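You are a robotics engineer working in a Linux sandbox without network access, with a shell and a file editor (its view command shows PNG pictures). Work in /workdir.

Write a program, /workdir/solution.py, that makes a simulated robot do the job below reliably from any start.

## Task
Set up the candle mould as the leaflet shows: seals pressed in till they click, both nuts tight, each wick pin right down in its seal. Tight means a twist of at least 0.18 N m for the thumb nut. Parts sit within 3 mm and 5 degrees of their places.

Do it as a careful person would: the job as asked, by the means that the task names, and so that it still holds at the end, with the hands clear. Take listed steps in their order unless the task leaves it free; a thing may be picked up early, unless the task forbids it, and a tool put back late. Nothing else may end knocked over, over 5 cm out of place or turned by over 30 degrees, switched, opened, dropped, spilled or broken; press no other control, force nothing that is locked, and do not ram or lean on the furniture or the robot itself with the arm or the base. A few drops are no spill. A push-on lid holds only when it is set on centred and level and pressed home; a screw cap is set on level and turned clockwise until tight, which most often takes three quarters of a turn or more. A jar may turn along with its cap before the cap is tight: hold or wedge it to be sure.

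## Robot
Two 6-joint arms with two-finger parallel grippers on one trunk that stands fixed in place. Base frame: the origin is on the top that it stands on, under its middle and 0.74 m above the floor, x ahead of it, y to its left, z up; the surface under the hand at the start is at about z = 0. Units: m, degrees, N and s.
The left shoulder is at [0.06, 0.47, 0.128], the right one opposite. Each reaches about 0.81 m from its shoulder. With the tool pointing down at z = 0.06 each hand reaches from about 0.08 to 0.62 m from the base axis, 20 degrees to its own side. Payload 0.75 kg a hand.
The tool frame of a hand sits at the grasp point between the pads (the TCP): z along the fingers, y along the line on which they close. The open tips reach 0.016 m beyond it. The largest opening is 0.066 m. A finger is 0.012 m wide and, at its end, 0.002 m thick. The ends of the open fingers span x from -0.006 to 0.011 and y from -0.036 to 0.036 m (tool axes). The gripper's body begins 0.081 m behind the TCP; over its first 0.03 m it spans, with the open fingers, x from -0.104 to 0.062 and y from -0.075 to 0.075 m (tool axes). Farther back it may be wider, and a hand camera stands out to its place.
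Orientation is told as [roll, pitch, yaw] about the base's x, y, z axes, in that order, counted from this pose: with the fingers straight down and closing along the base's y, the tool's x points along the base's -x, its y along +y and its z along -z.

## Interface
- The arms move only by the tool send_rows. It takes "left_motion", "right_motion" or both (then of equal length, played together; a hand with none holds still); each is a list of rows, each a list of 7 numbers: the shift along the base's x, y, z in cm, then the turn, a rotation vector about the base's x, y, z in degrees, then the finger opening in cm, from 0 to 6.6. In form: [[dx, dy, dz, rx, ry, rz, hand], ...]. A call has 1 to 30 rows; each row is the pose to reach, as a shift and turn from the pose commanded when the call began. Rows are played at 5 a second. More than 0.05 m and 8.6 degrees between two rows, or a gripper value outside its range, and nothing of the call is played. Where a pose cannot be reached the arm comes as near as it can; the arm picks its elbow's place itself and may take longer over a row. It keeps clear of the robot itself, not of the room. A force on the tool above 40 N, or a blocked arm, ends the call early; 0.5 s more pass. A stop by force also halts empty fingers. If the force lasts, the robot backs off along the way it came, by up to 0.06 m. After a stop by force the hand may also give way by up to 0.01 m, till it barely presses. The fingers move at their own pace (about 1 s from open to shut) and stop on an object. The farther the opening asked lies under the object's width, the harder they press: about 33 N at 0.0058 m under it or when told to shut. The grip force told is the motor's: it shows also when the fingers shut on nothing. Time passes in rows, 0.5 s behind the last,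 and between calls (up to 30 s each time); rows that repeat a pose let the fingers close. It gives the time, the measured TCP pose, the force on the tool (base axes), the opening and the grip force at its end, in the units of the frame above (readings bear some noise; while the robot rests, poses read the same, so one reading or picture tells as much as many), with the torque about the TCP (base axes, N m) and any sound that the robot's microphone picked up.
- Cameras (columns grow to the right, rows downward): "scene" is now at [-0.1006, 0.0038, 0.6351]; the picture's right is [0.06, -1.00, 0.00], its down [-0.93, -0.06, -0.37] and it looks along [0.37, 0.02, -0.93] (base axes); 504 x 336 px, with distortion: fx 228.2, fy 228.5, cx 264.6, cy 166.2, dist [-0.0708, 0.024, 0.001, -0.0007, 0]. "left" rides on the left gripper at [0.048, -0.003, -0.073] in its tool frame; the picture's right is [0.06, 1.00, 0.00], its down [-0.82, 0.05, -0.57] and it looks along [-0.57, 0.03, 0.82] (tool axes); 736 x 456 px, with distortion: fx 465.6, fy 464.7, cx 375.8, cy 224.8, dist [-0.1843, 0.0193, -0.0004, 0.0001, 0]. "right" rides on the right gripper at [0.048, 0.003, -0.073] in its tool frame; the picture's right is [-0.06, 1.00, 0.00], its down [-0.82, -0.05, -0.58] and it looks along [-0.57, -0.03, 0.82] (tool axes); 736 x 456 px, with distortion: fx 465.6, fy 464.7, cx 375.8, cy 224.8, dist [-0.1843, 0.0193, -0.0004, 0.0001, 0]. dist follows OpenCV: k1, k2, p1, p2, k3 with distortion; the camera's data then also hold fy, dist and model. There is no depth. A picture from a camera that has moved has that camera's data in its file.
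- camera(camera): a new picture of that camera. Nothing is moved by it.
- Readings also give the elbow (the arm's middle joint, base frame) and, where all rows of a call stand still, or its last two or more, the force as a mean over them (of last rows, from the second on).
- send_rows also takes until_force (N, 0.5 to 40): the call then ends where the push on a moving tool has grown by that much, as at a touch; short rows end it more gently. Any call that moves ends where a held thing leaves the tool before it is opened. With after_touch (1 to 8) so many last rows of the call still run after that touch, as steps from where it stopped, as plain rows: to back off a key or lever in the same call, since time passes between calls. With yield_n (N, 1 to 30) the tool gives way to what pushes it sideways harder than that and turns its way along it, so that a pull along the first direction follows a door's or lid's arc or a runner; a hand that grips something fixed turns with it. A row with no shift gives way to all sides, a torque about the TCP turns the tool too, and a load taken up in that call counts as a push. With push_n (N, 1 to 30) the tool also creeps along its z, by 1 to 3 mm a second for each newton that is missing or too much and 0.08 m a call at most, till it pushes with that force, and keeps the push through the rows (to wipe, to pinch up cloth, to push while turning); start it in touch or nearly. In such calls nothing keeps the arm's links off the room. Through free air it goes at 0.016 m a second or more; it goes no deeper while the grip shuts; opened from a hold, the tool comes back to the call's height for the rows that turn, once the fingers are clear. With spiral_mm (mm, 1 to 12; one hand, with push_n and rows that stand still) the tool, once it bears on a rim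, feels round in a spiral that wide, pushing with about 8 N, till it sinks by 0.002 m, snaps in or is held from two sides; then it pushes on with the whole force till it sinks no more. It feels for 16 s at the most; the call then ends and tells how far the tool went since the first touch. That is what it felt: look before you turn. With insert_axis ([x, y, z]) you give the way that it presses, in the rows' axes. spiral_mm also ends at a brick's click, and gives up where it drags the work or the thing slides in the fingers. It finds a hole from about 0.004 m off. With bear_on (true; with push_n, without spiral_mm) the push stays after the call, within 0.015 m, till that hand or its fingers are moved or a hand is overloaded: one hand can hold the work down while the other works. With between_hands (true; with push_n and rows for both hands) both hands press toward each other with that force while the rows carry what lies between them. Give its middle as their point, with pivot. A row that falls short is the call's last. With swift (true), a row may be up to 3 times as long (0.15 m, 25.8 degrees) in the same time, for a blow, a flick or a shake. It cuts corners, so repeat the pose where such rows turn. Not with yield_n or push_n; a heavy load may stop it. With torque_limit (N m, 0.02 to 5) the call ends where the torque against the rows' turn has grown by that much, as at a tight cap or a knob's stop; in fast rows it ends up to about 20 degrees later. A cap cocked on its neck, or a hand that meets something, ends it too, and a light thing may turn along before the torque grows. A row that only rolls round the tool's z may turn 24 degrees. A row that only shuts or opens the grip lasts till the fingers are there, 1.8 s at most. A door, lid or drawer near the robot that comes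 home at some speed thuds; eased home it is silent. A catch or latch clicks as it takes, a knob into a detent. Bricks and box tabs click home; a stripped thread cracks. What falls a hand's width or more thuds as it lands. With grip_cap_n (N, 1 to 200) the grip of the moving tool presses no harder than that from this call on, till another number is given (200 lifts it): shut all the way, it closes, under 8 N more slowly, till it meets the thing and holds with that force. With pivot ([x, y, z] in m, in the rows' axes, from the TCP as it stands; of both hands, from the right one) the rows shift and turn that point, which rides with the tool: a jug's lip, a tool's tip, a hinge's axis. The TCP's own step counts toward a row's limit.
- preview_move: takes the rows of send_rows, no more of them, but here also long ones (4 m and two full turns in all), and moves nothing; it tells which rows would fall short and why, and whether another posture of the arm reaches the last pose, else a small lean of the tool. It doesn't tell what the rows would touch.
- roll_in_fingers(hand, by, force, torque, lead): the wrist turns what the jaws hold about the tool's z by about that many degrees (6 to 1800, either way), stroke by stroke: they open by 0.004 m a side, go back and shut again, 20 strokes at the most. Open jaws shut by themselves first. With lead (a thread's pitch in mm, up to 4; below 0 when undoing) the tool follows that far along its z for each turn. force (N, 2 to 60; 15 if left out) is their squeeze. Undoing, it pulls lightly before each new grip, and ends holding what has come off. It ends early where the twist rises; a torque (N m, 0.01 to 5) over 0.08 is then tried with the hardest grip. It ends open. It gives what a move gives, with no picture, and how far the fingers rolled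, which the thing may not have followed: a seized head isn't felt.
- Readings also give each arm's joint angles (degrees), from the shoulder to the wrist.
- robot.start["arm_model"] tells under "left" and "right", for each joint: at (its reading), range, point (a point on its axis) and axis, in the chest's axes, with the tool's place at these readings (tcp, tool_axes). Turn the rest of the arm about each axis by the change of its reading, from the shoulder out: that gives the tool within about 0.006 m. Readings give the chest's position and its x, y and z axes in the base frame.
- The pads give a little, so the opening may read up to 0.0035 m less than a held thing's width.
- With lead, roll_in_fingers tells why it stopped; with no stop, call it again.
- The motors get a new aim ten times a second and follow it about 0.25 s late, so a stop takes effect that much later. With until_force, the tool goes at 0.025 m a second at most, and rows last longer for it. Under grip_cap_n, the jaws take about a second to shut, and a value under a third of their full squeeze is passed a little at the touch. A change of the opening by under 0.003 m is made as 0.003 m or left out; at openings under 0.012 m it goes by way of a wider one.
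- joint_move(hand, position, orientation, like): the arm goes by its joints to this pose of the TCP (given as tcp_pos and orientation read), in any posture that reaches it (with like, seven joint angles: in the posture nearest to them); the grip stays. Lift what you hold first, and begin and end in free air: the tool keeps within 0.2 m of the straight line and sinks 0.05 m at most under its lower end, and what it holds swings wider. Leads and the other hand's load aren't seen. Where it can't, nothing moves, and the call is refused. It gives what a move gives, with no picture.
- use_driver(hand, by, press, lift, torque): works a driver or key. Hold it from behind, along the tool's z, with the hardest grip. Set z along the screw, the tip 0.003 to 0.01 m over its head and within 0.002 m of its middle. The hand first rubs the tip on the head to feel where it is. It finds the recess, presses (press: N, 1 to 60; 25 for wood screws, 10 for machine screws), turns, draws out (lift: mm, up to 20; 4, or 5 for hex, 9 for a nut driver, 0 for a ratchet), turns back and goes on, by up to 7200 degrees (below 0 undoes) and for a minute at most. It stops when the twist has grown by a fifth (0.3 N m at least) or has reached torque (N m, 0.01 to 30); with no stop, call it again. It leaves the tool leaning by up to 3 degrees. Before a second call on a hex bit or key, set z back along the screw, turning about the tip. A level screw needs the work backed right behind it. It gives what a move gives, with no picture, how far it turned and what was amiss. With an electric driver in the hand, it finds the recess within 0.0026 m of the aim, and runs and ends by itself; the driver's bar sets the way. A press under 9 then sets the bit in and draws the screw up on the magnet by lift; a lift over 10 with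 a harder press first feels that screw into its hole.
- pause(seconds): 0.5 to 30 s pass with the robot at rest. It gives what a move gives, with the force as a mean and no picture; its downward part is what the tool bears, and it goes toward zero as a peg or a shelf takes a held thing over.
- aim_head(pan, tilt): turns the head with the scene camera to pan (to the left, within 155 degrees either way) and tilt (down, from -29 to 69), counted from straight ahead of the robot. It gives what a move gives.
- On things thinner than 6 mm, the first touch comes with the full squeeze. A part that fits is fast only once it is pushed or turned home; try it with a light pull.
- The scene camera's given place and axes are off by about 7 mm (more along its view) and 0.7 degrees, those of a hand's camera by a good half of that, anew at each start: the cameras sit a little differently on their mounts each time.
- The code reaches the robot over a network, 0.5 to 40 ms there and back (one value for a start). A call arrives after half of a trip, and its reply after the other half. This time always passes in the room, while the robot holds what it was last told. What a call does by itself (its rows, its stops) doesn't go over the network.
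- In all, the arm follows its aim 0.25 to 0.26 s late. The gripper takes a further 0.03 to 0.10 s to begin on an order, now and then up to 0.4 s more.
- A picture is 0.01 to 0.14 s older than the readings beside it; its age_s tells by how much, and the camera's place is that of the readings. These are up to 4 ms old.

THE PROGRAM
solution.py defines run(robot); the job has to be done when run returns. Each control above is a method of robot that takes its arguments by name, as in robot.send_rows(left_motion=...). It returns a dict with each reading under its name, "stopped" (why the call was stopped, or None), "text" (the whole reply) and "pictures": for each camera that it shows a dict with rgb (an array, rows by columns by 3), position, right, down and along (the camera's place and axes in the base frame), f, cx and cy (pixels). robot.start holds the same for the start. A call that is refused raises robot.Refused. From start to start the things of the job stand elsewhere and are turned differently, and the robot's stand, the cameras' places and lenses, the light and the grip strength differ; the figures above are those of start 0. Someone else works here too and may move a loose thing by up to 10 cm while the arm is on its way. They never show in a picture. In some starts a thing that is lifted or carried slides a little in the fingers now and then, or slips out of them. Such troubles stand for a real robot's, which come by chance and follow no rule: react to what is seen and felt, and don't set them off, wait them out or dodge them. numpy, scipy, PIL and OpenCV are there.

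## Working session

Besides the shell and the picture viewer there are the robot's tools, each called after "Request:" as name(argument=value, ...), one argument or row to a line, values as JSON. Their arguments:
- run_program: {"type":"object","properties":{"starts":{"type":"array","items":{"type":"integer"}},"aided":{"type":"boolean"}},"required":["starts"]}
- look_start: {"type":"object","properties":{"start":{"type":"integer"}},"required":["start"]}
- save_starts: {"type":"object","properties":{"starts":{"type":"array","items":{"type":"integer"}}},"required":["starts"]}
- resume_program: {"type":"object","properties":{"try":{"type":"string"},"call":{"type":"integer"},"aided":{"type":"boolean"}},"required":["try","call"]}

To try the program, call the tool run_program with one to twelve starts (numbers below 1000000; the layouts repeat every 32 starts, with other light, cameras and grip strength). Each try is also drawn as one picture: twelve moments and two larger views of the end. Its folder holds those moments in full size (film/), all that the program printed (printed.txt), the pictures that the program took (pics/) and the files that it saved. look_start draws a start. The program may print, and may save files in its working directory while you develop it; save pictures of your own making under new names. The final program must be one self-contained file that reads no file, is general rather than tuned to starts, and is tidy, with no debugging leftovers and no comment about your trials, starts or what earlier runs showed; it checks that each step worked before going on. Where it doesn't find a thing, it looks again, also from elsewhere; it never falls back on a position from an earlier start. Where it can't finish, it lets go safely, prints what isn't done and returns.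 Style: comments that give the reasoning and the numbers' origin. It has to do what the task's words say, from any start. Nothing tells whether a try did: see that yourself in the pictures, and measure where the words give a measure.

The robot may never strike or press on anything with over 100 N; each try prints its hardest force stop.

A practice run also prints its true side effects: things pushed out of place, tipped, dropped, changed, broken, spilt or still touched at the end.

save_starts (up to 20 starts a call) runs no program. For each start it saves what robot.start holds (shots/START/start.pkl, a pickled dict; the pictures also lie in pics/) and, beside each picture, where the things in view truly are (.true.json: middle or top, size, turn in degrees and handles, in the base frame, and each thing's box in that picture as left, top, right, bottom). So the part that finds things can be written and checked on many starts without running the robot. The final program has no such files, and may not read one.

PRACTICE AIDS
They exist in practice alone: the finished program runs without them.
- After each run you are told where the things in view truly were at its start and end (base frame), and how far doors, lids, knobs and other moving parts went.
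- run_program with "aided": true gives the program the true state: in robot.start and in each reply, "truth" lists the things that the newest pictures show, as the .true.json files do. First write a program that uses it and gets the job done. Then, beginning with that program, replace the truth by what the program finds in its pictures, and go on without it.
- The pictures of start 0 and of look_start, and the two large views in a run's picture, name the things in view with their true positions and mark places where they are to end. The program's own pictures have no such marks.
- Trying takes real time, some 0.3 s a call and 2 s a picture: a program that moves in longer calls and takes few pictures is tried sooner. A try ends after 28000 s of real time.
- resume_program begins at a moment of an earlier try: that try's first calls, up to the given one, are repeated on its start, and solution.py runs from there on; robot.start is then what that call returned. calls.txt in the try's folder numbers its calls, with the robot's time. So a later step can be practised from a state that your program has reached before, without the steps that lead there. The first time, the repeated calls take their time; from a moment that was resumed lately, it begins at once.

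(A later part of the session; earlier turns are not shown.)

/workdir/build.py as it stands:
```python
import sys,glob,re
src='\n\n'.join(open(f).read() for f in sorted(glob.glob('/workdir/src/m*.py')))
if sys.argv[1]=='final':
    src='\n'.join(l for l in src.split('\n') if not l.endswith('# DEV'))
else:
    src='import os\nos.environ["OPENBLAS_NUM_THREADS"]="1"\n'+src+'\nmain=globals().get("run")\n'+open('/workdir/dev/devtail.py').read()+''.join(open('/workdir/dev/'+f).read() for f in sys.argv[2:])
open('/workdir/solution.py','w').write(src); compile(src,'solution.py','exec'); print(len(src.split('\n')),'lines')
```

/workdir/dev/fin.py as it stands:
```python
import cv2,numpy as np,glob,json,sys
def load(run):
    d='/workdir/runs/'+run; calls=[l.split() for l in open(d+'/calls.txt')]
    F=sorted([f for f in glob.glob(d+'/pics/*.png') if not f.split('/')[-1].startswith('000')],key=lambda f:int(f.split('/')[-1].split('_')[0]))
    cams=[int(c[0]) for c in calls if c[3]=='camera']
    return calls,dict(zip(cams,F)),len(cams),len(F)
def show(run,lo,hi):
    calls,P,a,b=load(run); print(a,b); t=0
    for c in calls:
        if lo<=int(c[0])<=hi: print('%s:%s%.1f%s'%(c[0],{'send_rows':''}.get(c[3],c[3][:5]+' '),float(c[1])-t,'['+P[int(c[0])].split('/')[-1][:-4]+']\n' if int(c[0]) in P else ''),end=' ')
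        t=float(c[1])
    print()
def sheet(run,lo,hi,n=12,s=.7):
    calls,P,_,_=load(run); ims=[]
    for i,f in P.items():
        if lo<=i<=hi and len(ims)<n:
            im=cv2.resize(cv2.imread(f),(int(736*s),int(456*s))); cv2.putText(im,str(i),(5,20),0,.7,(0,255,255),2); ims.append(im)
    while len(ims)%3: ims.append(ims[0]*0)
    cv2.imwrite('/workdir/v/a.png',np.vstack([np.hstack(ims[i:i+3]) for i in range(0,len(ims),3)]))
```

Request:
run_program(
  starts=[160],
)

```text
start 160: the program ran to its end; ended at 9 s after 32 calls; force stops 0; side effects: none; picture: runs/053_start160/film.png
truly, at the start (base frame, m): small mould tube middle [0.332, 0.099, 0.038], turned -56.0 degrees; medium mould tube middle [0.269, 0.177, 0.038], turned 49.0 degrees; large mould tube middle [0.505, 0.273, 0.038], turned 147.0 degrees; pouring pan middle [0.03, -0.262, 0.011], turned -29.0 degrees; wick bridge middle [0.176, -0.35, 0.008], turned -90.0 degrees; wick pin middle [0.336, 0.284, 0.072], turned -90.0 degrees; wick pin middle [0.336, 0.24, 0.072], turned -90.0 degrees; wick pin middle [0.336, 0.194, 0.072], turned -90.0 degrees; small seal middle [0.06, 0.167, 0.014], turned 89.0 degrees; medium seal middle [-0.003, 0.341, 0.014], turned -164.0 degrees; large seal middle [0.156, 0.136, 0.014], turned -25.0 degrees; thumb nut middle [0.299, -0.17, 0.008], turned 157.0 degrees; thumb nut middle [0.275, -0.352, 0.008], turned 80.0 degrees; amber pane middle [0.285, -0.56, 0.044], turned 0.0 degrees; amber pane middle [0.285, -0.608, 0.044], turned 0.0 degrees; mould leaflet middle [0.484, -0.054, 0.133], turned -95.0 degrees
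truly, at the end (base frame, m): small mould tube middle [0.332, 0.099, 0.038], turned -56.0 degrees; medium mould tube middle [0.269, 0.177, 0.038], turned 49.0 degrees; large mould tube middle [0.505, 0.273, 0.038], turned 147.0 degrees; pouring pan middle [0.03, -0.262, 0.011], turned -29.0 degrees; wick bridge middle [0.176, -0.35, 0.008], turned -90.0 degrees; wick pin middle [0.336, 0.284, 0.072], turned -90.0 degrees; wick pin middle [0.336, 0.24, 0.072], turned -90.0 degrees; wick pin middle [0.336, 0.194, 0.072], turned -90.0 degrees; small seal middle [0.06, 0.167, 0.014], turned 89.0 degrees; medium seal middle [-0.003, 0.341, 0.014], turned -164.0 degrees; large seal middle [0.156, 0.136, 0.014], turned -25.0 degrees; thumb nut middle [0.299, -0.17, 0.008], turned 157.0 degrees; thumb nut middle [0.275, -0.352, 0.008], turned 80.0 degrees; amber pane middle [0.285, -0.56, 0.044], turned 0.0 degrees; amber pane middle [0.285, -0.608, 0.044], turned 0.0 degrees; grooved post middle [0.155, -0.561, 0.055], turned 90.0 degrees
50 -40 140 [-74.   7. 144. -27.  75. 124.] hub 151 clear -3.2 tilt -29 False short by 0.023 m 
50 -25 140 [-74.   7. 145. -27.  75. 139.] hub 150 clear 1.0 tilt -19 False short by 0.023 m 
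50 0 140 [-74.   6. 145. -26.  75. 164.] hub 152 clear -0.2 tilt 0 False short by 0.023 m 
50 40 140 [ -74.    7.  145.  -26.   75. -156.] hub 163 clear -3.2 tilt 29 True 
50 140 135 [-76.   8. 143. -24.  75. -55.] hub 155 clear -3.2 tilt 29 False short by 0.024 m 
50 155 140 [-74.   8. 144. -26.  74. -41.] hub 151 clear 1.0 tilt 19 False short by 0.025 m 
50 180 140 [-74.   8. 144. -26.  74. -16.] hub 154 clear -0.3 tilt 0 False short by 0.025 m 
50 205 140 [-74.   8. 144. -26.  74.   9.] hub 162 clear 0.3 tilt -19 False short by 0.012 m 
50 220 140 [-74.   8. 144. -26.  74.  24.] hub 167 clear -3.2 tilt -29 True 
60 -40 135 [-75.  16. 139. -26.  82. 128.] hub 164 clear -4.5 tilt -34 False short by 0.022 m 
60 -25 135 [-75.  16. 140. -26.  82. 143.] hub 163 clear 0.3 tilt -21 False short by 0.021 m 
60 25 135 [ -74.   16.  140.  -25.   82. -167.] hub 170 clear 0.3 tilt 21 False short by 0.006 m 
60 40 135 [ -74.   16.  140.  -25.   81. -152.] hub 174 clear -4.5 tilt 34 True 
60 140 135 [-74.  17. 139. -25.  81. -51.] hub 163 clear -14.5 tilt 34 False short by 0.022 m 
60 155 135 [-74.  17. 139. -25.  81. -36.] hub 164 clear -23.0 tilt 21 False short by 0.023 m 
60 180 135 [-74.  17. 139. -25.  81. -11.] hub 167 clear -23.2 tilt 0 False short by 0.02 m a
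60 205 135 [-74.  17. 139. -26.  81.  13.] hub 173 clear -23.0 tilt -21 True 
60 220 135 [-75.  17. 139. -26.  81.  28.] hub 178 clear -14.5 tilt -34 True 
70 -40 130 [-76.  25. 134. -25.  88. 131.] hub 177 clear -13.3 tilt -37 False short by 0.017 m 
70 -25 130 [-76.  25. 135. -24.  88. 146.] hub 176 clear -8.4 tilt -23 False short by 0.016 m 
70 25 130 [ -76.   25.  135.  -24.   88. -164.] hub 180 clear -8.4 tilt 23 True 
70 40 130 [ -76.   25.  135.  -24.   88. -149.] hub 184 clear -13.3 tilt 37 True 
70 140 130 [-76.  26. 134. -24.  88. -48.] hub 176 clear -37.0 tilt 37 False short by 0.016 m 
70 155 130 [-76.  26. 134. -24.  88. -33.] hub 176 clear -46.3 tilt 23 False short by 0.017 m 
70 180 130 [-76.  26. 134. -24.  88.  -9.] hub 178 clear -46.6 tilt 0 False short by 0.017 m 
70 205 130 [-76.  26. 134. -24.  88.  16.] hub 183 clear -46.3 tilt -23 True 
70 220 130 [-76.  26. 134. -24.  88.  31.] hub 186 clear -37.0 tilt -37 True 
real 17 cpu 2 calls 33
```

```bash
cd /workdir && cp -r src src_old14 && python3 build.py final && grep -n "NOTE\|DEV\|shove\|pushes" solution.py; python3 -m pyflakes solution.py 2>/dev/null; python3 -c "import solution"; diff dev/final_048.py solution.py | grep -v '^<' ; sed -n 1,45p solution.py
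```

```text
2458 lines
150a151,152
> MIRROR = np.array([-1, 1, 1, -1, 1, -1])
> 
195c197
---
>     q = q if hand == "left" else q * MIRROR
367,368c369
---
> GRIPPER_BODY = [Box((-28, 22), (-75, 75), (-96, -68)).corners(),       # the fingers' rail
538a540,541
>         # The robot tells joints in degrees, the left arm's mirrored, with an idle third among them.
>         self.told = (MIRROR if hand == "left" else 1) / DEG
553a557
>         """The tool's pose is told more finely than the joints, but says little of a straight elbow."""
555c559,560
---
>         q = joints_for(self.nominal, pose(R @ FINGERS_DOWN, self.read("tcp_pos")))
>         return np.delete(self.read("joint angles"), 2) / self.told if q is None else q
578c583
---
>                        orientation=angles.tolist(), like=np.insert(aim * self.told, 2, 0).tolist())
684c689
---
>     def ease(self, goal, steer=0.0):
686,687c691,693
---
>         the held part sticks. Returns False if it does. Friction may keep the hand up to 3 mm
>         to one side of its way; each step makes up for the share `steer` of that."""
>         way, trim = goal[2, 3] - self.tool()[2, 3], np.zeros(2)
689c695,696
---
>             self.glide(shifted(goal, (*trim, np.sign(way) * 10 * MM - way)), 4 * MM)
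>             trim = np.clip(trim + steer * gap(self.tool(), goal)[:2], -3 * MM, 3 * MM)
875,903d881
1672c1650,1653
---
>             # Rows can't steer a straight elbow; 3 cm nearer to the shoulder it is bent by some 40 degrees.
>             inward = (arm.shoulder - arm.tool())[:3, 3] * (1, 1, 0)
>             stretched = arm.q()[2] < JOINT_RANGE[2, 0]
>             arm.take_charge(joints_for(arm.shoulder, shifted(arm.tool(), 0.03 * stretched * inward / norm(inward))))
1823,1824d1803
2062c2041
---
>         if not arm.ease(goal, 0.6 * (part.kind == "pin")):
2063a2043,2045
>             # A nut sticks where its thread has taken after all.
>             if part.kind == "nut" and not arm.grip.lean:
>                 arm.roll(-min(120 * DEG, WIDEST_ROLL + arm.q()[5]))
2359,2391c2341,2342
---
>     def make_room_for(self, part):
>         """Shifts the nearest loose neighbour of a part that no grip gets at."""
2402,2403c2353
---
>         raise Lost(f"the {part.name} can't be got at")
2420c2370
---
>                     self.make_room_for(part)
2504c2454,2455
---
>     except Exception as trouble:
>         # Whatever has gone wrong, the hands still have to let go safely.
"""Sets up the candle mould in the leaflet's order: seals, tubes, pan, bridge, nuts, wick pins.

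The hands lie some degrees off their readings and the holes leave about a millimetre, so the arms
are first calibrated on pictures of the mould's base. Every part is then found by fitting its edges
to pictures, measured again before it is taken, and looked at once more in the fingers, together
with its seat. A seal counts as home when it clicks, a nut as tight by the wrist's torque, and
everything else when a picture shows it at its height in the mould.
"""

import collections
import copy
import heapq
import itertools

import cv2
import numpy as np
from scipy.linalg import block_diag
from scipy.spatial import ConvexHull
from scipy.spatial.transform import Rotation

MM = 1e-3
DEG = np.pi / 180
UP = np.array([0, 0, 1.0])


class Trouble(Exception):
    """A step did not work; the caller may try it again."""


class Moved(Trouble):
    """A thing has been moved, and found again."""


class Askew(Trouble):
    """A part sits so badly in the fingers that it has to be set down and taken anew."""


class NoGrip(Trouble):
    """No way has been found to get a part to its seat."""


class Lost(Trouble):
    """A thing is nowhere to be seen, or out of all reach."""
```

Request:
run_program(
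  starts=[158,159,161,162,163,164,165,166,167,168],
)

```text
start 158: the program ran to its end; ended at 1340 s after 723 calls; force stops 0; side effects: none; picture: runs/054_start158/film.png
truly, at the start (base frame, m): small mould tube middle [0.384, 0.155, 0.038], turned 105.0 degrees; medium mould tube middle [0.406, 0.404, 0.038], turned -169.0 degrees; large mould tube middle [0.514, 0.299, 0.038], turned 34.0 degrees; pouring pan middle [0.113, -0.246, 0.011], turned -8.0 degrees; wick bridge middle [0.266, -0.352, 0.008], turned -87.0 degrees; wick pin middle [0.436, 0.285, 0.072], turned -90.0 degrees; wick pin middle [0.436, 0.24, 0.072], turned -90.0 degrees; wick pin middle [0.436, 0.195, 0.072], turned -90.0 degrees; small seal middle [0.232, 0.221, 0.014], turned 74.0 degrees; medium seal middle [0.253, 0.415, 0.014], turned -89.0 degrees; large seal middle [0.209, 0.122, 0.014], turned -163.0 degrees; thumb nut middle [0.326, -0.193, 0.008], turned -74.0 degrees; thumb nut middle [0.347, -0.299, 0.008], turned -50.0 degrees; mould base middle [0.305, -0.03, 0.076], turned -90.0 degrees; mould leaflet middle [0.581, 0.014, 0.133], turned -85.0 degrees
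truly, at the end (base frame, m): small mould tube middle [0.304, 0.026, 0.069], turned 104.0 degrees; medium mould tube middle [0.305, -0.022, 0.069], turned 112.0 degrees; large mould tube middle [0.305, -0.079, 0.069], turned 58.0 degrees; pouring pan middle [0.304, -0.03, 0.112], turned -90.0 degrees; wick bridge middle [0.305, -0.03, 0.131], turned -90.0 degrees; wick pin middle [0.305, 0.026, 0.092], turned -60.0 degrees; wick pin middle [0.305, -0.023, 0.092], turned 128.0 degrees; wick pin middle [0.305, -0.08, 0.092], turned 134.0 degrees; small seal middle [0.305, 0.026, 0.029], turned -7.0 degrees; medium seal middle [0.305, -0.023, 0.029], turned -136.0 degrees; large seal middle [0.305, -0.08, 0.029], turned -147.0 degrees; thumb nut middle [0.305, 0.068, 0.147], turned -34.0 degrees; thumb nut middle [0.305, -0.128, 0.147], turned -58.0 degrees; grooved post middle [0.255, -0.561, 0.055], turned 90.0 degrees; grooved post middle [0.255, -0.607, 0.055], turned 90.0 degrees; amber pane middle [0.385, -0.56, 0.044], turned 0.0 degrees
medium tube: the medium tube was not where it had been seen
bridge: the right arm was stopped
The bridge has slipped out of the fingers.
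The mould is set up.

start 159: the program ran to its end; ended at 1188 s after 662 calls; force stops 0; side effects: none; picture: runs/054_start159/film.png
truly, at the start (base frame, m): small mould tube middle [0.368, 0.233, 0.038], turned -3.0 degrees; medium mould tube middle [0.41, -0.066, 0.038], turned 7.0 degrees; large mould tube middle [0.503, 0.265, 0.038], turned 16.0 degrees; pouring pan middle [0.138, -0.206, 0.011], turned -136.0 degrees; wick bridge middle [0.387, -0.321, 0.008], turned -90.0 degrees; wick pin middle [0.436, 0.285, 0.072], turned -90.0 degrees; wick pin middle [0.436, 0.24, 0.072], turned -90.0 degrees; wick pin middle [0.436, 0.195, 0.072], turned -90.0 degrees; small seal middle [0.164, 0.159, 0.014], turned -25.0 degrees; medium seal middle [0.268, 0.248, 0.014], turned 55.0 degrees; large seal middle [0.261, 0.136, 0.014], turned -80.0 degrees; thumb nut middle [0.455, -0.251, 0.008], turned 4.0 degrees; thumb nut middle [0.455, -0.341, 0.008], turned -42.0 degrees; mould base middle [0.305, -0.03, 0.076], turned -90.0 degrees; mould leaflet middle [0.596, -0.066, 0.133], turned -88.0 degrees
truly, at the end (base frame, m): small mould tube middle [0.303, 0.027, 0.069], turned -80.0 degrees; medium mould tube middle [0.304, -0.023, 0.069], turned 33.0 degrees; large mould tube middle [0.304, -0.079, 0.069], turned 77.0 degrees; pouring pan middle [0.304, -0.03, 0.112], turned -89.0 degrees; wick bridge middle [0.304, -0.03, 0.131], turned -89.0 degrees; wick pin middle [0.304, -0.08, 0.092], turned -103.0 degrees; wick pin middle [0.303, 0.026, 0.092], turned -59.0 degrees; wick pin middle [0.304, -0.023, 0.092], turned 120.0 degrees; small seal middle [0.303, 0.027, 0.029], turned -94.0 degrees; medium seal middle [0.304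, -0.022, 0.029], turned 45.0 degrees; large seal middle [0.304, -0.079, 0.029], turned -69.0 degrees; thumb nut middle [0.305, -0.127, 0.147], turned -26.0 degrees; thumb nut middle [0.303, 0.068, 0.147], turned -63.0 degrees; grooved post middle [0.255, -0.561, 0.055], turned 90.0 degrees; grooved post middle [0.255, -0.607, 0.055], turned 90.0 degrees; amber pane middle [0.385, -0.56, 0.044], turned 0.0 degrees
The mould is set up.

start 161: the program ran to its end; ended at 1283 s after 701 calls; force stops 0; side effects: none; picture: runs/054_start161/film.png
truly, at the start (base frame, m): small mould tube middle [0.199, -0.081, 0.038], turned -69.0 degrees; medium mould tube middle [0.421, 0.368, 0.038], turned 117.0 degrees; large mould tube middle [0.246, 0.378, 0.038], turned 168.0 degrees; pouring pan middle [0.094, -0.236, 0.011], turned 21.0 degrees; wick bridge middle [0.3, -0.361, 0.008], turned -104.0 degrees; wick pin middle [0.436, 0.284, 0.072], turned -90.0 degrees; wick pin middle [0.436, 0.24, 0.072], turned -90.0 degrees; wick pin middle [0.436, 0.194, 0.072], turned -90.0 degrees; small seal middle [0.151, 0.151, 0.014], turned 30.0 degrees; medium seal middle [0.256, 0.213, 0.014], turned -136.0 degrees; large seal middle [0.465, 0.076, 0.014], turned 20.0 degrees; thumb nut middle [0.415, -0.085, 0.008], turned 163.0 degrees; thumb nut middle [0.498, -0.328, 0.008], turned 39.0 degrees; mould base middle [0.305, -0.03, 0.076], turned -90.0 degrees; mould leaflet middle [0.619, -0.033, 0.133], turned -91.0 degrees
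truly, at the end (base frame, m): small mould tube middle [0.305, 0.026, 0.069], turned -82.0 degrees; medium mould tube middle [0.304, -0.023, 0.069], turned 53.0 degrees; large mould tube middle [0.304, -0.08, 0.069], turned 26.0 degrees; pouring pan middle [0.304, -0.031, 0.112], turned -91.0 degrees; wick bridge middle [0.304, -0.031, 0.131], turned -90.0 degrees; wick pin middle [0.304, 0.025, 0.092], turned -77.0 degrees; wick pin middle [0.304, -0.081, 0.092], turned 149.0 degrees; wick pin middle [0.304, -0.024, 0.092], turned 126.0 degrees; small seal middle [0.305, 0.026, 0.029], turned -36.0 degrees; medium seal middle [0.304, -0.023, 0.029], turned -134.0 degrees; large seal middle [0.304, -0.08, 0.029], turned -22.0 degrees; thumb nut middle [0.304, -0.128, 0.147], turned 147.0 degrees; thumb nut middle [0.305, 0.068, 0.147], turned 99.0 degrees; grooved post middle [0.255, -0.561, 0.055], turned 90.0 degrees; grooved post middle [0.255, -0.607, 0.055], turned 90.0 degrees; amber pane middle [0.385, -0.56, 0.044], turned 0.0 degrees
medium tube: the medium tube was not where it had been seen
The mould is set up.

start 162: the program ran to its end; ended at 1203 s after 681 calls; force stops 0; side effects: none; picture: runs/054_start162/film.png
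truly, at the start (base frame, m): small mould tube middle [0.159, 0.336, 0.038], turned -17.0 degrees; medium mould tube middle [0.187, 0.211, 0.038], turned -103.0 degrees; large mould tube middle [0.321, 0.467, 0.038], turned -119.0 degrees; pouring pan middle [0.147, -0.234, 0.011], turned -27.0 degrees; wick bridge middle [0.316, -0.24, 0.008], turned -84.0 degrees; wick pin middle [0.436, 0.334, 0.072], turned -90.0 degrees; wick pin middle [0.436, 0.29, 0.072], turned -90.0 degrees; wick pin middle [0.436, 0.244, 0.072], turned -90.0 degrees; small seal middle [0.295, 0.215, 0.014], turned 10.0 degrees; medium seal middle [0.359, 0.382, 0.014], turned 72.0 degrees; large seal middle [0.163, 0.113, 0.014], turned -10.0 degrees; thumb nut middle [0.375, -0.144, 0.008], turned 120.0 degrees; thumb nut middle [0.436, -0.341, 0.008], turned -2.0 degrees; mould base middle [0.305, 0.02, 0.076], turned -90.0 degrees; mould leaflet middle [0.581, 0.061, 0.133], turned -91.0 degrees
truly, at the end (base frame, m): small mould tube middle [0.305, 0.076, 0.069], turned -37.0 degrees; medium mould tube middle [0.305, 0.027, 0.069], turned -103.0 degrees; large mould tube middle [0.304, -0.03, 0.069], turned 173.0 degrees; pouring pan middle [0.304, 0.02, 0.112], turned -90.0 degrees; wick bridge middle [0.304, 0.019, 0.131], turned -90.0 degrees; wick pin middle [0.305, 0.075, 0.092], turned -81.0 degrees; wick pin middle [0.304, 0.026, 0.093], turned 102.0 degrees; wick pin middle [0.304, -0.031, 0.092], turned 129.0 degrees; small seal middle [0.305, 0.076, 0.029], turned -154.0 degrees; medium seal middle [0.305, 0.027, 0.029], turned -2.0 degrees; large seal middle [0.304, -0.03, 0.029], turned 51.0 degrees; thumb nut middle [0.304, -0.078, 0.147], turned 56.0 degrees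; thumb nut middle [0.305, 0.118, 0.147], turned -19.0 degrees; grooved post middle [0.255, -0.511, 0.055], turned 90.0 degrees; grooved post middle [0.255, -0.557, 0.055], turned 90.0 degrees; amber pane middle [0.385, -0.51, 0.044], turned 0.0 degrees
pin: the pin sticks
pin: the pin sticks
The mould is set up.

start 163: the program ran to its end; ended at 1341 s after 692 calls; force stops 0; side effects: none; picture: runs/054_start163/film.png
truly, at the start (base frame, m): small mould tube middle [0.186, -0.037, 0.038], turned 42.0 degrees; medium mould tube middle [0.362, 0.322, 0.038], turned -71.0 degrees; large mould tube middle [0.504, 0.338, 0.038], turned -180.0 degrees; pouring pan middle [0.093, -0.201, 0.011], turned -63.0 degrees; wick bridge middle [0.332, -0.279, 0.008], turned -75.0 degrees; wick pin middle [0.436, 0.285, 0.072], turned -90.0 degrees; wick pin middle [0.436, 0.24, 0.072], turned -90.0 degrees; wick pin middle [0.436, 0.195, 0.072], turned -90.0 degrees; small seal middle [0.366, 0.173, 0.014], turned -88.0 degrees; medium seal middle [0.278, 0.397, 0.014], turned 4.0 degrees; large seal middle [0.257, 0.154, 0.014], turned 137.0 degrees; thumb nut middle [0.432, -0.175, 0.008], turned 72.0 degrees; thumb nut middle [0.407, -0.365, 0.008], turned -162.0 degrees; mould base middle [0.305, -0.03, 0.076], turned -90.0 degrees; mould leaflet middle [0.604, 0.032, 0.133], turned -89.0 degrees
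truly, at the end (base frame, m): small mould tube middle [0.301, 0.027, 0.069], turned -29.0 degrees; medium mould tube middle [0.303, -0.022, 0.069], turned -135.0 degrees; large mould tube middle [0.304, -0.079, 0.069], turned 169.0 degrees; pouring pan middle [0.303, -0.03, 0.112], turned -89.0 degrees; wick bridge middle [0.303, -0.03, 0.131], turned -89.0 degrees; wick pin middle [0.303, -0.08, 0.093], turned -106.0 degrees; wick pin middle [0.302, -0.023, 0.092], turned -102.0 degrees; wick pin middle [0.301, 0.026, 0.092], turned -37.0 degrees; small seal middle [0.302, 0.027, 0.029], turned -20.0 degrees; medium seal middle [0.303, -0.022, 0.029], turned -37.0 degrees; large seal middle [0.304, -0.079, 0.029], turned 82.0 degrees; thumb nut middle [0.305, -0.127, 0.147], turned 54.0 degrees; thumb nut middle [0.301, 0.069, 0.147], turned 171.0 degrees; grooved post middle [0.255, -0.561, 0.055], turned 90.0 degrees; grooved post middle [0.255, -0.607, 0.055], turned 90.0 degrees; amber pane middle [0.385, -0.56, 0.044], turned 0.0 degrees
nut: the fingers did not close on the nut
The mould is set up.

start 164: the program ran to its end; ended at 1543 s after 827 calls; force stops 0; side effects: none; picture: runs/054_start164/film.png
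truly, at the start (base frame, m): small mould tube middle [0.503, 0.279, 0.038], turned -111.0 degrees; medium mould tube middle [0.265, 0.148, 0.038], turned 65.0 degrees; large mould tube middle [0.317, 0.404, 0.038], turned -49.0 degrees; pouring pan middle [0.262, -0.337, 0.011], turned -86.0 degrees; wick bridge middle [0.345, -0.31, 0.008], turned -90.0 degrees; wick pin middle [0.436, 0.285, 0.072], turned -90.0 degrees; wick pin middle [0.436, 0.24, 0.072], turned -90.0 degrees; wick pin middle [0.436, 0.195, 0.072], turned -90.0 degrees; small seal middle [0.251, 0.233, 0.014], turned 141.0 degrees; medium seal middle [0.064, 0.255, 0.014], turned 152.0 degrees; large seal middle [0.189, 0.057, 0.014], turned -119.0 degrees; thumb nut middle [0.283, -0.186, 0.008], turned 28.0 degrees; thumb nut middle [0.394, -0.404, 0.008], turned 20.0 degrees; mould leaflet middle [0.525, -0.053, 0.133], turned -88.0 degrees; mould base middle [0.305, -0.03, 0.076], turned -90.0 degrees
truly, at the end (base frame, m): small mould tube middle [0.305, 0.026, 0.069], turned -155.0 degrees; medium mould tube middle [0.305, -0.023, 0.069], turned 35.0 degrees; large mould tube middle [0.304, -0.08, 0.069], turned -151.0 degrees; pouring pan middle [0.304, -0.031, 0.112], turned -90.0 degrees; wick bridge middle [0.304, -0.03, 0.131], turned -90.0 degrees; wick pin middle [0.304, -0.023, 0.092], turned -123.0 degrees; wick pin middle [0.305, 0.025, 0.092], turned -69.0 degrees; wick pin middle [0.304, -0.08, 0.092], turned 132.0 degrees; small seal middle [0.305, 0.026, 0.029], turned -7.0 degrees; medium seal middle [0.305, -0.023, 0.029], turned -94.0 degrees; large seal middle [0.304, -0.08, 0.029], turned 75.0 degrees; thumb nut middle [0.305, 0.068, 0.147], turned -17.0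 degrees; thumb nut middle [0.304, -0.128, 0.147], turned 24.0 degrees; grooved post middle [0.255, -0.561, 0.055], turned 90.0 degrees; amber pane middle [0.385, -0.56, 0.044], turned 0.0 degrees; grooved post middle [0.255, -0.607, 0.055], turned 90.0 degrees
large seal: the left arm was stopped
The large seal has slipped out of the fingers.
large seal: the large seal was not where it had been seen
large seal: the large seal was not where it had been seen
The mould is set up.

start 165: the program ran to its end; ended at 1295 s after 699 calls; force stops 0; side effects: none; picture: runs/054_start165/film.png
truly, at the start (base frame, m): small mould tube middle [0.344, 0.274, 0.038], turned -72.0 degrees; medium mould tube middle [0.345, 0.334, 0.038], turned -81.0 degrees; large mould tube middle [0.09, 0.273, 0.038], turned -67.0 degrees; pouring pan middle [0.161, 0.027, 0.011], turned 95.0 degrees; wick bridge middle [0.283, -0.297, 0.008], turned -82.0 degrees; wick pin middle [0.436, 0.284, 0.072], turned -90.0 degrees; wick pin middle [0.436, 0.24, 0.072], turned -90.0 degrees; wick pin middle [0.436, 0.194, 0.072], turned -90.0 degrees; small seal middle [0.258, 0.233, 0.014], turned 84.0 degrees; medium seal middle [0.293, 0.437, 0.014], turned 92.0 degrees; large seal middle [0.302, 0.161, 0.014], turned 30.0 degrees; thumb nut middle [0.41, -0.111, 0.008], turned 52.0 degrees; thumb nut middle [0.416, -0.268, 0.008], turned 37.0 degrees; grooved post middle [0.255, -0.561, 0.055], turned 90.0 degrees; grooved post middle [0.255, -0.607, 0.055], turned 90.0 degrees; amber pane middle [0.385, -0.56, 0.044], turned 0.0 degrees
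truly, at the end (base frame, m): small mould tube middle [0.305, 0.026, 0.069], turned -72.0 degrees; medium mould tube middle [0.305, -0.023, 0.069], turned -149.0 degrees; large mould tube middle [0.305, -0.08, 0.069], turned 28.0 degrees; pouring pan middle [0.305, -0.029, 0.112], turned -90.0 degrees; wick bridge middle [0.305, -0.03, 0.131], turned -90.0 degrees; wick pin middle [0.305, -0.023, 0.092], turned -120.0 degrees; wick pin middle [0.304, -0.08, 0.093], turned 150.0 degrees; wick pin middle [0.305, 0.025, 0.092], turned -35.0 degrees; small seal middle [0.305, 0.026, 0.029], turned -3.0 degrees; medium seal middle [0.305, -0.023, 0.029], turned 38.0 degrees; large seal middle [0.305, -0.08, 0.029], turned 21.0 degrees; thumb nut middle [0.305, -0.128, 0.147], turned 71.0 degrees; thumb nut middle [0.305, 0.068, 0.147], turned 78.0 degrees; grooved post middle [0.255, -0.561, 0.055], turned 90.0 degrees; amber pane middle [0.385, -0.56, 0.044], turned 0.0 degrees; grooved post middle [0.255, -0.607, 0.055], turned 90.0 degrees
The mould is set up.

start 166: the program ran to its end; ended at 780 s after 312 calls; force stops 0; side effects: none; picture: runs/054_start166/film.png
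truly, at the start (base frame, m): small mould tube middle [0.2, 0.126, 0.038], turned -82.0 degrees; medium mould tube middle [0.361, 0.348, 0.038], turned 1.0 degrees; large mould tube middle [0.289, 0.305, 0.038], turned -176.0 degrees; pouring pan middle [0.428, -0.055, 0.011], turned 96.0 degrees; wick bridge middle [0.275, -0.308, 0.008], turned -89.0 degrees; wick pin middle [0.436, 0.285, 0.072], turned -90.0 degrees; wick pin middle [0.436, 0.24, 0.072], turned -90.0 degrees; wick pin middle [0.436, 0.195, 0.072], turned -90.0 degrees; small seal middle [0.168, 0.193, 0.014], turned 128.0 degrees; medium seal middle [0.218, 0.397, 0.014], turned 105.0 degrees; large seal middle [0.353, 0.165, 0.014], turned -53.0 degrees; thumb nut middle [0.351, -0.274, 0.008], turned -27.0 degrees; thumb nut middle [0.412, -0.275, 0.008], turned 171.0 degrees; mould base middle [0.305, -0.03, 0.076], turned -90.0 degrees; mould leaflet middle [0.595, -0.023, 0.133], turned -92.0 degrees
truly, at the end (base frame, m): small mould tube middle [0.305, 0.026, 0.069], turned -99.0 degrees; medium mould tube middle [0.305, -0.023, 0.069], turned -77.0 degrees; large mould tube middle [0.305, -0.08, 0.069], turned 158.0 degrees; pouring pan middle [0.305, -0.03, 0.112], turned -90.0 degrees; wick bridge middle [0.333, -0.293, 0.009], turned -75.0 degrees; wick pin middle [0.436, 0.285, 0.072], turned -90.0 degrees; wick pin middle [0.436, 0.24, 0.072], turned -90.0 degrees; wick pin middle [0.436, 0.195, 0.072], turned -90.0 degrees; small seal middle [0.305, 0.026, 0.029], turned 28.0 degrees; medium seal middle [0.305, -0.023, 0.029], turned -171.0 degrees; large seal middle [0.305, -0.08, 0.029], turned -129.0 degrees; thumb nut middle [0.353, -0.274, 0.008], turned -29.0 degrees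; thumb nut middle [0.412, -0.275, 0.008], turned 171.0 degrees; grooved post middle [0.255, -0.561, 0.055], turned 90.0 degrees; amber pane middle [0.385, -0.56, 0.044], turned 0.0 degrees; grooved post middle [0.255, -0.607, 0.055], turned 90.0 degrees
small seal: the small seal was not where it had been seen
bridge: the right arm was stopped
The bridge has slipped out of the fingers.
Stopped: not found: bridge. Steps not done: bridge, nut, tightening, pin.

start 167: the program ran to its end; ended at 1227 s after 697 calls; force stops 0; side effects: none; picture: runs/054_start167/film.png
truly, at the start (base frame, m): small mould tube middle [0.506, 0.466, 0.038], turned 69.0 degrees; medium mould tube middle [0.429, 0.025, 0.038], turned 149.0 degrees; large mould tube middle [0.507, 0.36, 0.038], turned -22.0 degrees; pouring pan middle [0.234, -0.18, 0.011], turned 105.0 degrees; wick bridge middle [0.336, -0.195, 0.008], turned -94.0 degrees; wick pin middle [0.436, 0.384, 0.072], turned -90.0 degrees; wick pin middle [0.436, 0.34, 0.072], turned -90.0 degrees; wick pin middle [0.436, 0.294, 0.072], turned -90.0 degrees; small seal middle [0.341, 0.337, 0.014], turned 38.0 degrees; medium seal middle [0.282, 0.416, 0.014], turned -59.0 degrees; large seal middle [0.169, 0.082, 0.014], turned 7.0 degrees; thumb nut middle [0.442, -0.035, 0.008], turned -1.0 degrees; thumb nut middle [0.4, -0.102, 0.008], turned -12.0 degrees; grooved post middle [0.255, -0.461, 0.055], turned 90.0 degrees; grooved post middle [0.255, -0.507, 0.055], turned 90.0 degrees; grooved post middle [0.255, -0.553, 0.055], turned 90.0 degrees
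truly, at the end (base frame, m): small mould tube middle [0.305, 0.126, 0.069], turned -3.0 degrees; medium mould tube middle [0.305, 0.077, 0.069], turned 107.0 degrees; large mould tube middle [0.305, 0.02, 0.069], turned -106.0 degrees; pouring pan middle [0.304, 0.069, 0.112], turned -90.0 degrees; wick bridge middle [0.304, 0.07, 0.131], turned -90.0 degrees; wick pin middle [0.304, 0.077, 0.092], turned -120.0 degrees; wick pin middle [0.304, 0.126, 0.092], turned -83.0 degrees; wick pin middle [0.304, 0.02, 0.093], turned 117.0 degrees; small seal middle [0.305, 0.126, 0.029], turned 56.0 degrees; medium seal middle [0.305, 0.077, 0.029], turned -107.0 degrees; large seal middle [0.305, 0.02, 0.029], turned 21.0 degrees; thumb nut middle [0.305, 0.168, 0.147], turned -84.0 degrees; thumb nut middle [0.304, -0.028, 0.147], turned -5.0 degrees; grooved post middle [0.255, -0.461, 0.055], turned 90.0 degrees; grooved post middle [0.255, -0.507, 0.055], turned 90.0 degrees; grooved post middle [0.255, -0.553, 0.055], turned 90.0 degrees
pan: the pan was not where it had been seen
The mould is set up.

start 168: the program ran to its end; ended at 1228 s after 699 calls; force stops 0; side effects: none; picture: runs/054_start168/film.png
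truly, at the start (base frame, m): small mould tube middle [0.478, -0.013, 0.038], turned -168.0 degrees; medium mould tube middle [0.274, 0.401, 0.038], turned 38.0 degrees; large mould tube middle [0.54, 0.3, 0.038], turned -135.0 degrees; pouring pan middle [0.084, -0.168, 0.011], turned -133.0 degrees; wick bridge middle [0.24, -0.321, 0.008], turned -90.0 degrees; wick pin middle [0.436, 0.285, 0.072], turned -90.0 degrees; wick pin middle [0.436, 0.24, 0.072], turned -90.0 degrees; wick pin middle [0.436, 0.195, 0.072], turned -90.0 degrees; small seal middle [0.269, 0.255, 0.014], turned 31.0 degrees; medium seal middle [0.342, 0.202, 0.014], turned 54.0 degrees; large seal middle [0.409, 0.095, 0.014], turned 46.0 degrees; thumb nut middle [0.422, -0.11, 0.008], turned -93.0 degrees; thumb nut middle [0.363, -0.215, 0.008], turned 51.0 degrees; mould base middle [0.305, -0.03, 0.076], turned -90.0 degrees; mould leaflet middle [0.628, -0.087, 0.133], turned -89.0 degrees
truly, at the end (base frame, m): small mould tube middle [0.304, 0.026, 0.069], turned -151.0 degrees; medium mould tube middle [0.304, -0.023, 0.069], turned 19.0 degrees; large mould tube middle [0.303, -0.08, 0.069], turned -55.0 degrees; pouring pan middle [0.304, -0.031, 0.112], turned -91.0 degrees; wick bridge middle [0.304, -0.031, 0.131], turned -91.0 degrees; wick pin middle [0.303, -0.081, 0.092], turned -110.0 degrees; wick pin middle [0.304, -0.024, 0.092], turned -102.0 degrees; wick pin middle [0.304, 0.025, 0.092], turned -37.0 degrees; small seal middle [0.305, 0.026, 0.029], turned -64.0 degrees; medium seal middle [0.304, -0.023, 0.029], turned 36.0 degrees; large seal middle [0.304, -0.08, 0.029], turned 33.0 degrees; thumb nut middle [0.305, 0.068, 0.147], turned -167.0 degrees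; thumb nut middle [0.303, -0.128, 0.147], turned 0.0 degrees; grooved post middle [0.255, -0.561, 0.055], turned 90.0 degrees; amber pane middle [0.385, -0.56, 0.044], turned 0.0 degrees; grooved post middle [0.255, -0.607, 0.055], turned 90.0 degrees
large tube: the left arm was stopped
The large tube has slipped out of the fingers.
The mould is set up.
```

View /workdir/runs/054_start166/film.png

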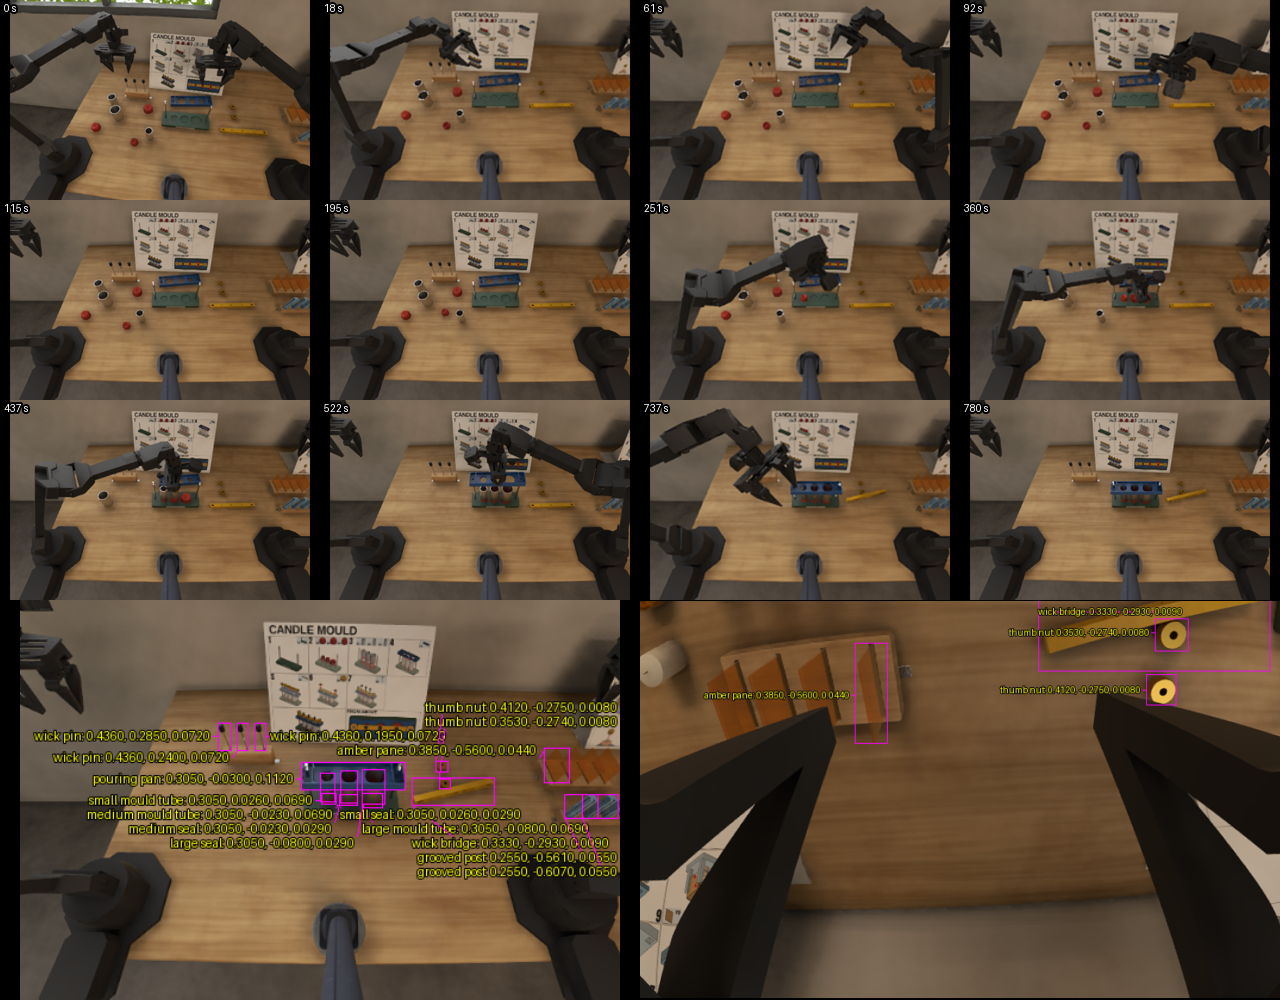

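```bash
cd /workdir && cp solution.py dev/final_054.py && ls runs/054_start166 runs/054_start166/film && cat runs/054_start166/printed.txt && cd dev && python3 -c "
from fin import *
show('054_start166',215,320); sheet('054_start166',225,275,12)"; sed -n '/^class Part/,/^# .*gripper/p' ../src/m2_shapes.py | head -150; cat ../src/m7_search.py
```

```text
runs/054_start166:
calls.txt
film
film.png
pics
printed.txt
solution.py

runs/054_start166/film:
00_0s.png
01_18s.png
02_61s.png
03_92s.png
04_115s.png
05_195s.png
06_251s.png
07_360s.png
08_437s.png
09_522s.png
10_737s.png
11_780s.png
small seal: the small seal was not where it had been seen
bridge: the right arm was stopped
The bridge has slipped out of the fingers.
Stopped: not found: bridge. Steps not done: bridge, nut, tightening, pin.
65 65
215:1.7 216:1.7 217:2.4 218:0.7 219:2.0 220:2.1 221:2.5 222:camer 0.0[256_left]
 223:4.1 224:previ 0.0 225:previ 0.0 226:4.2 227:camer 0.0[262_right]
 228:2.0 229:2.3 230:1.8 231:1.7 232:1.3 233:2.4 234:4.8 235:3.1 236:camer 0.0[271_right]
 237:camer 0.4[272_scene]
 238:1.4 239:1.7 240:1.7 241:1.8 242:1.7 243:1.7 244:1.8 245:1.7 246:1.8 247:1.7 248:camer 0.0[283_right]
 249:2.8 250:3.7 251:0.8 252:1.1 253:2.0 254:2.6 255:camer 0.0[291_right]
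 256:previ 0.4 257:previ 0.0 258:2.7 259:camer 0.0[295_right]
 260:1.4 261:2.4 262:1.7 263:1.3 264:2.4 265:3.0 266:pause 2.0 267:3.8 268:joint 0.8 269:camer 0.0[305_scene]
 270:2.8 271:camer 0.0[307_right]
 272:8.0 273:camer 0.0[309_right]
 274:9.4 275:1.2 276:4.6 277:1.1 278:camer 0.0[314_left]
 279:10.3 280:1.1 281:3.5 282:camer 0.0[319_right]
 283:9.4 284:3.6 285:camer 0.0[322_left]
 286:9.3 287:camer 0.0[324_left]
 288:9.1 289:4.0 290:camer 0.0[328_right]
 291:11.2 292:camer 0.1[330_right]
 293:12.6 294:1.8 295:3.0 296:camer 0.0[334_left]
 297:11.7 298:3.2 299:camer 0.0[338_right]
 300:13.0 301:3.6 302:camer 0.1[341_left]
 303:12.5 304:camer 0.1[343_left]
 305:13.5 306:camer 0.0[346_left]
 307:12.5 308:2.8 309:camer 0.0[349_right]
 310:13.9 311:camer 0.0[351_right]
 312:13.0 
class Part:
    def __init__(self, kind, size=None, at=None):
        self.kind, self.size, self.pose = kind, size, at
        self.r = TUBE_R[size] if kind in ("seal", "tube") else None
        self.name = f"{SIZES[size]} {kind}" if self.r else kind
        self.round = kind in ("seal", "tube", "nut", "pin")
        self.solids = solids_of(kind, self.r)
        self.balls = np.vstack([s.balls((18 if kind == "leaflet" else 7) * MM) for s in self.solids])
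        self.corners = np.vstack([s.corners() for s in self.solids])
        self.height = self.corners[:, 2].max()
        # The point by which it is found: a pin's head, or else the middle.
        self.mark = UP * (123 * MM if kind == "pin" else self.height / 2)
        self.placed = self.held = False
        # How much of its width a seal keeps in the grip, and how far a nut has been screwed on.
        self.squash, self.turned = 1.0, 0.0

    def middle(self):
        return apply(self.pose, (0, 0, self.height / 2))

    def resting(self, tilt):
        """Its pose on the table when tipped by `tilt` degrees, with its mark over the origin."""
        R = about_y(tilt * DEG)
        return pose(R, (-R[0] @ self.mark, 0, -(self.corners @ R[2]).min()))


# ---------------------------------------------------------------------------
# Clearance
# ---------------------------------------------------------------------------

# The gripper as convex pieces in the tool frame, drawn round it in pictures that the other
# ---------------------------------------------------------------------------
# Finding things on the table
# ---------------------------------------------------------------------------

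CELL = 2.5 * MM
TABLE = np.stack(np.meshgrid(np.arange(-0.12, 0.72, CELL), np.arange(-0.66, 0.66, CELL), [0.0],
                             indexing="ij"), -1)[:, :, 0]
# The cue that a thing fills its footprint with, and the height at which it does.
MARK = {"base": ("green", 16 * MM), "leaflet": ("white", 0), "seal": ("red", 15 * MM),
        "tube": ("dark", 75 * MM), "pan": ("blue", 12 * MM), "bridge": ("yellow", 10 * MM),
        "nut": ("yellow", 12 * MM), "pin": ("dark", 127 * MM)}
# How things stand, where it isn't flat on the table: the pins in their block, the leaflet leaning.
STANCE = {"pin": pose(p=(0, 0, 5 * MM)), "leaflet": pose(about_x(-30 * DEG))}
# The other tilts at which a part comes to rest when it falls, each with its mark. At 70 degrees
# a tube lies with one end on something 2 cm high, such as the pan or the base.
FALLEN = {"seal": [(94, "red", 20 * MM), (109, "red", 20 * MM), (180, "red", 25 * MM)],
          "tube": [(90, "white", 30 * MM), (70, "white", 40 * MM)],
          "nut": [(90, "yellow", 16 * MM), (180, "yellow", 10 * MM)],
          "pin": [(87, "dark", 9 * MM)]}


def stances_of(part, fallen):
    """(pose, cue, height of the mark) for each way in which the part may be resting."""
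    return [(STANCE.get(part.kind, np.eye(4)), *MARK[part.kind])] + fallen * [
        (part.resting(tilt), *mark) for tilt, *mark in FALLEN.get(part.kind, ())]


def headings(part, spot, stance):
    """The poses to try at a spot. Pan and bridge look alike from either end but for their holes.
    The base is laid out, and the leaflet faces the robot, with x to the robot's right."""
    step = 45 if lying(stance) else 180 if part.kind in ("pan", "bridge") else 360
    return [spot @ pose(about_z(yaw * DEG)) @ stance for yaw in range(0, 360, step)]


def plan_view(views, cue, height, screens):
    """A cue from 0 to 1 on a level plane, averaged over the views; and how well each cell is seen."""
    total, weight = np.zeros((2, *TABLE.shape[:2]), np.float32)
    for view in views:
        P = TABLE + height * UP
        seen = np.float32(view.shows(P.reshape(-1, 3), screens).reshape(P.shape[:2]))
        value = view.sample(view.cues[cue], view.project(P)) / 255
        if cue == "dark":
            # Exposure differs from picture to picture, so darkness counts against the surroundings.
            around = cv2.blur(value * seen, (31, 31)) / (cv2.blur(seen, (31, 31)) + 1e-3)
            value = np.clip((value - around) / 0.12, 0, 1)
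        seen *= view.sharpness(P)
        total, weight = total + seen * value, weight + seen
    return total / (weight + 1e-6), weight


def candidates(part, stance, marks, seen, area, count):
    """The poses at which the part's footprint is best filled and its surroundings empty."""
    solid = part.solids[-1 if part.kind == "pin" else 0]
    shape, yaws = apply(stance, solid.corners()), np.arange(-180, 0, 4) * DEG
    if part.kind == "leaflet":
        # Only its lower margin lies on the table, and it faces the robot.
        shape, yaws = Box((-210, 210), (0, 20), (0, 0)).corners(), np.arange(-125, -54, 3) * DEG
    half = int(np.linalg.norm(shape[:, :2], axis=1).max() / CELL) + 5
    marks = np.where(seen > 0, marks, 0.2).astype(np.float32)
    best, best_yaw = np.full(marks.shape, -1.0), np.zeros(marks.shape)
    for yaw in [0] if part.round and not lying(stance) else yaws:
        inside = np.zeros((2 * half + 1,) * 2, np.float32)
        cells = (shape @ about_z(yaw).T)[:, 1::-1] / CELL + half
        cv2.fillConvexPoly(inside, cv2.convexHull(np.int32(cells * 16)), 1, shift=4)
        band = cv2.dilate(inside, cv2.getStructuringElement(cv2.MORPH_ELLIPSE, (7, 7))) - inside
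        match = cv2.filter2D(marks, -1, inside / inside.sum() - band / band.sum())
        best, best_yaw = np.maximum(best, match), np.where(match > best, yaw, best_yaw)
    found, best = [], best * area
    for _ in range(count):
        i, j = np.unravel_index(best.argmax(), best.shape)
        if best[i, j] > 0.12:
            found.append(upright(*TABLE[i, j, :2], best_yaw[i, j]))
        cv2.circle(best, (int(j), int(i)), min(half, 14), -1, -1)
    return found


def appraise(part, at, views, others):
    """Slides the part over the table, from `at` to where the four best views show it. Returns how
    well they bear it out (0 to 1), how much they count together, and the pose."""
    trial = copy.copy(part)
    trial.pose, others = at, [p for p in others if p is not part]
    looks = []
    for view in views:
        if view.shows(apply(at, part.corners)).any():
            edges, share = edges_in(view, [trial], others)
            looks += [(share ** 2 * float(view.sharpness(trial.middle())), view, edges)] * (share > 0.3)
    if not looks:
        return 0.0, 0.0, at
    looks = sorted(looks, key=lambda look: -look[0])[:4]
    frame = upright(*apply(at, part.mark)[:2], yaw_of(at))
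    turning = (24 if lying(at) else 0 if part.round else 3) * DEG
    fits = []
    for _, view, edges in looks:
        # A footprint tells less of where a lying part is, so a wider search is tried as well.
        spreads = [np.array([slack, slack, 0, 0, 0, turning]) for slack in (view.slack, 12 * MM)[:1 + lying(at)]]
        fits.append(max((Fit(view, edges, frame, spread + 1e-5, spread) for spread in spreads), key=lambda fit: fit.support))
    weight, support = np.array([look[0] for look in looks]), np.array([fit.support for fit in fits])
    x = np.average([fit.x for fit in fits], axis=0, weights=weight * support ** 4 + 1e-9)
    return weight @ support / (weight.sum() + 0.01), weight.sum(), frame @ twist(x) @ inverse(frame) @ at


def overlap(a, b):
    """Whether two parts would stand in each other."""
    def pierces(p, q):
        P = apply(inverse(q.pose) @ p.pose, p.balls[:, :3])
        return any(solid.contains(P, -1.5 * MM).any() for solid in q.solids)
    return norm(a.middle() - b.middle()) < 10 * MM or pierces(a, b) or pierces(b, a)


def footprints(parts):
    """The cells of the table on which the parts stand."""
    P, taken = TABLE.reshape(-1, 3) + 6 * MM * UP, np.zeros(TABLE.shape[:2], bool)
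    for part in parts:
        taken |= part.solids[0].contains(apply(inverse(part.pose), P), 6 * MM).reshape(taken.shape)
    return taken


def search(wanted, views, known, area, proof, effort=1, fallen=False):
    """Gives the wanted parts, all of one kind, the poses within `area` that the views bear out
    best. A find needs views that count `proof` together; effort multiplies the places that are
    tried. Parts that aren't found keep the pose None; likely places that want a closer look
    are returned."""
    kind, screens = wanted[0].kind, [p for p in known if p.kind == "leaflet"]
    offers, hints, known = [], [], list(known)
    area = area & ~footprints(known)
    for stance, *mark in stances_of(wanted[0], fallen):
        marks, seen = plan_view(views, *mark, screens)
        count = 3 + effort if lying(stance) else effort * {"tube": 10, "pin": 14, "nut": 8}.get(kind, 4)
        for part in {part.size: part for part in wanted}.values():
            for spot in candidates(part, stance, marks, seen, area, count):
                offers += [(*appraise(part, at, views, known), part.size) for at in headings(part, spot, stance)]
    for support, weight, at, size in sorted(offers, key=lambda offer: -offer[0]):
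        part = next((p for p in wanted if p.size == size and p.pose is None), None)
        trial = copy.copy(wanted[0] if part is None else part)
        trial.pose = at
        free = not any(overlap(trial, other) for other in known)
        NOTE("offer", kind, size, support, weight, at, free)  # DEV
        if part is not None and free and support > (0.4 + 0.25 * proof if weight > proof else 0.3):
            if weight > proof:
                part.pose = at
                known.append(part)
            else:
                hints.append(trial.middle())
    return hints
```

```bash
cd /workdir && python3 - <<'E'
import cv2,numpy as np
ims=[]
for s in (158,159,161,162,163,164,165,167,168):
    im=cv2.imread(f'runs/054_start{s}/film.png')[600:1000,20:620]
    cv2.putText(im,str(s),(5,25),0,.9,(0,255,0),2); ims.append(im)
import glob
fs=[sorted(glob.glob(f'runs/054_start{s}/pics/*_left.png')+glob.glob(f'runs/054_start{s}/pics/*_right.png'),key=lambda f:int(f.split('/')[-1].split('_')[0]))[-1] for s in (158,159,161,162,163,164,165,167,168)]
ims=[]
for s,f in zip((158,159,161,162,163,164,165,167,168),fs):
    im=cv2.resize((255*(cv2.imread(f)/255.)**.8).astype(np.uint8),(552,342)); cv2.putText(im,str(s),(5,25),0,.9,(0,255,0),2); ims.append(im)
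cv2.imwrite('v/a.png',np.vstack([np.hstack(ims[i:i+3]) for i in (0,3,6)]))
E
cmp solution.py runs/054_start168/solution.py && echo "solution.py is the tested file"
grep -nEi "NOTE|DEV\b|debug|todo|open\(|pickle|truth|trial[s ]|earlier run|start [0-9]|layout" solution.py
```

```text
solution.py is the tested file
513:# is made in rows of (share of the step, roll in degrees): the roll makes it take note of each.
1398:    trial = copy.copy(part)
1452:        trial = copy.copy(wanted[0] if part is None else part)
1592:            view, trial = self.overview(), Part(part.kind)
```

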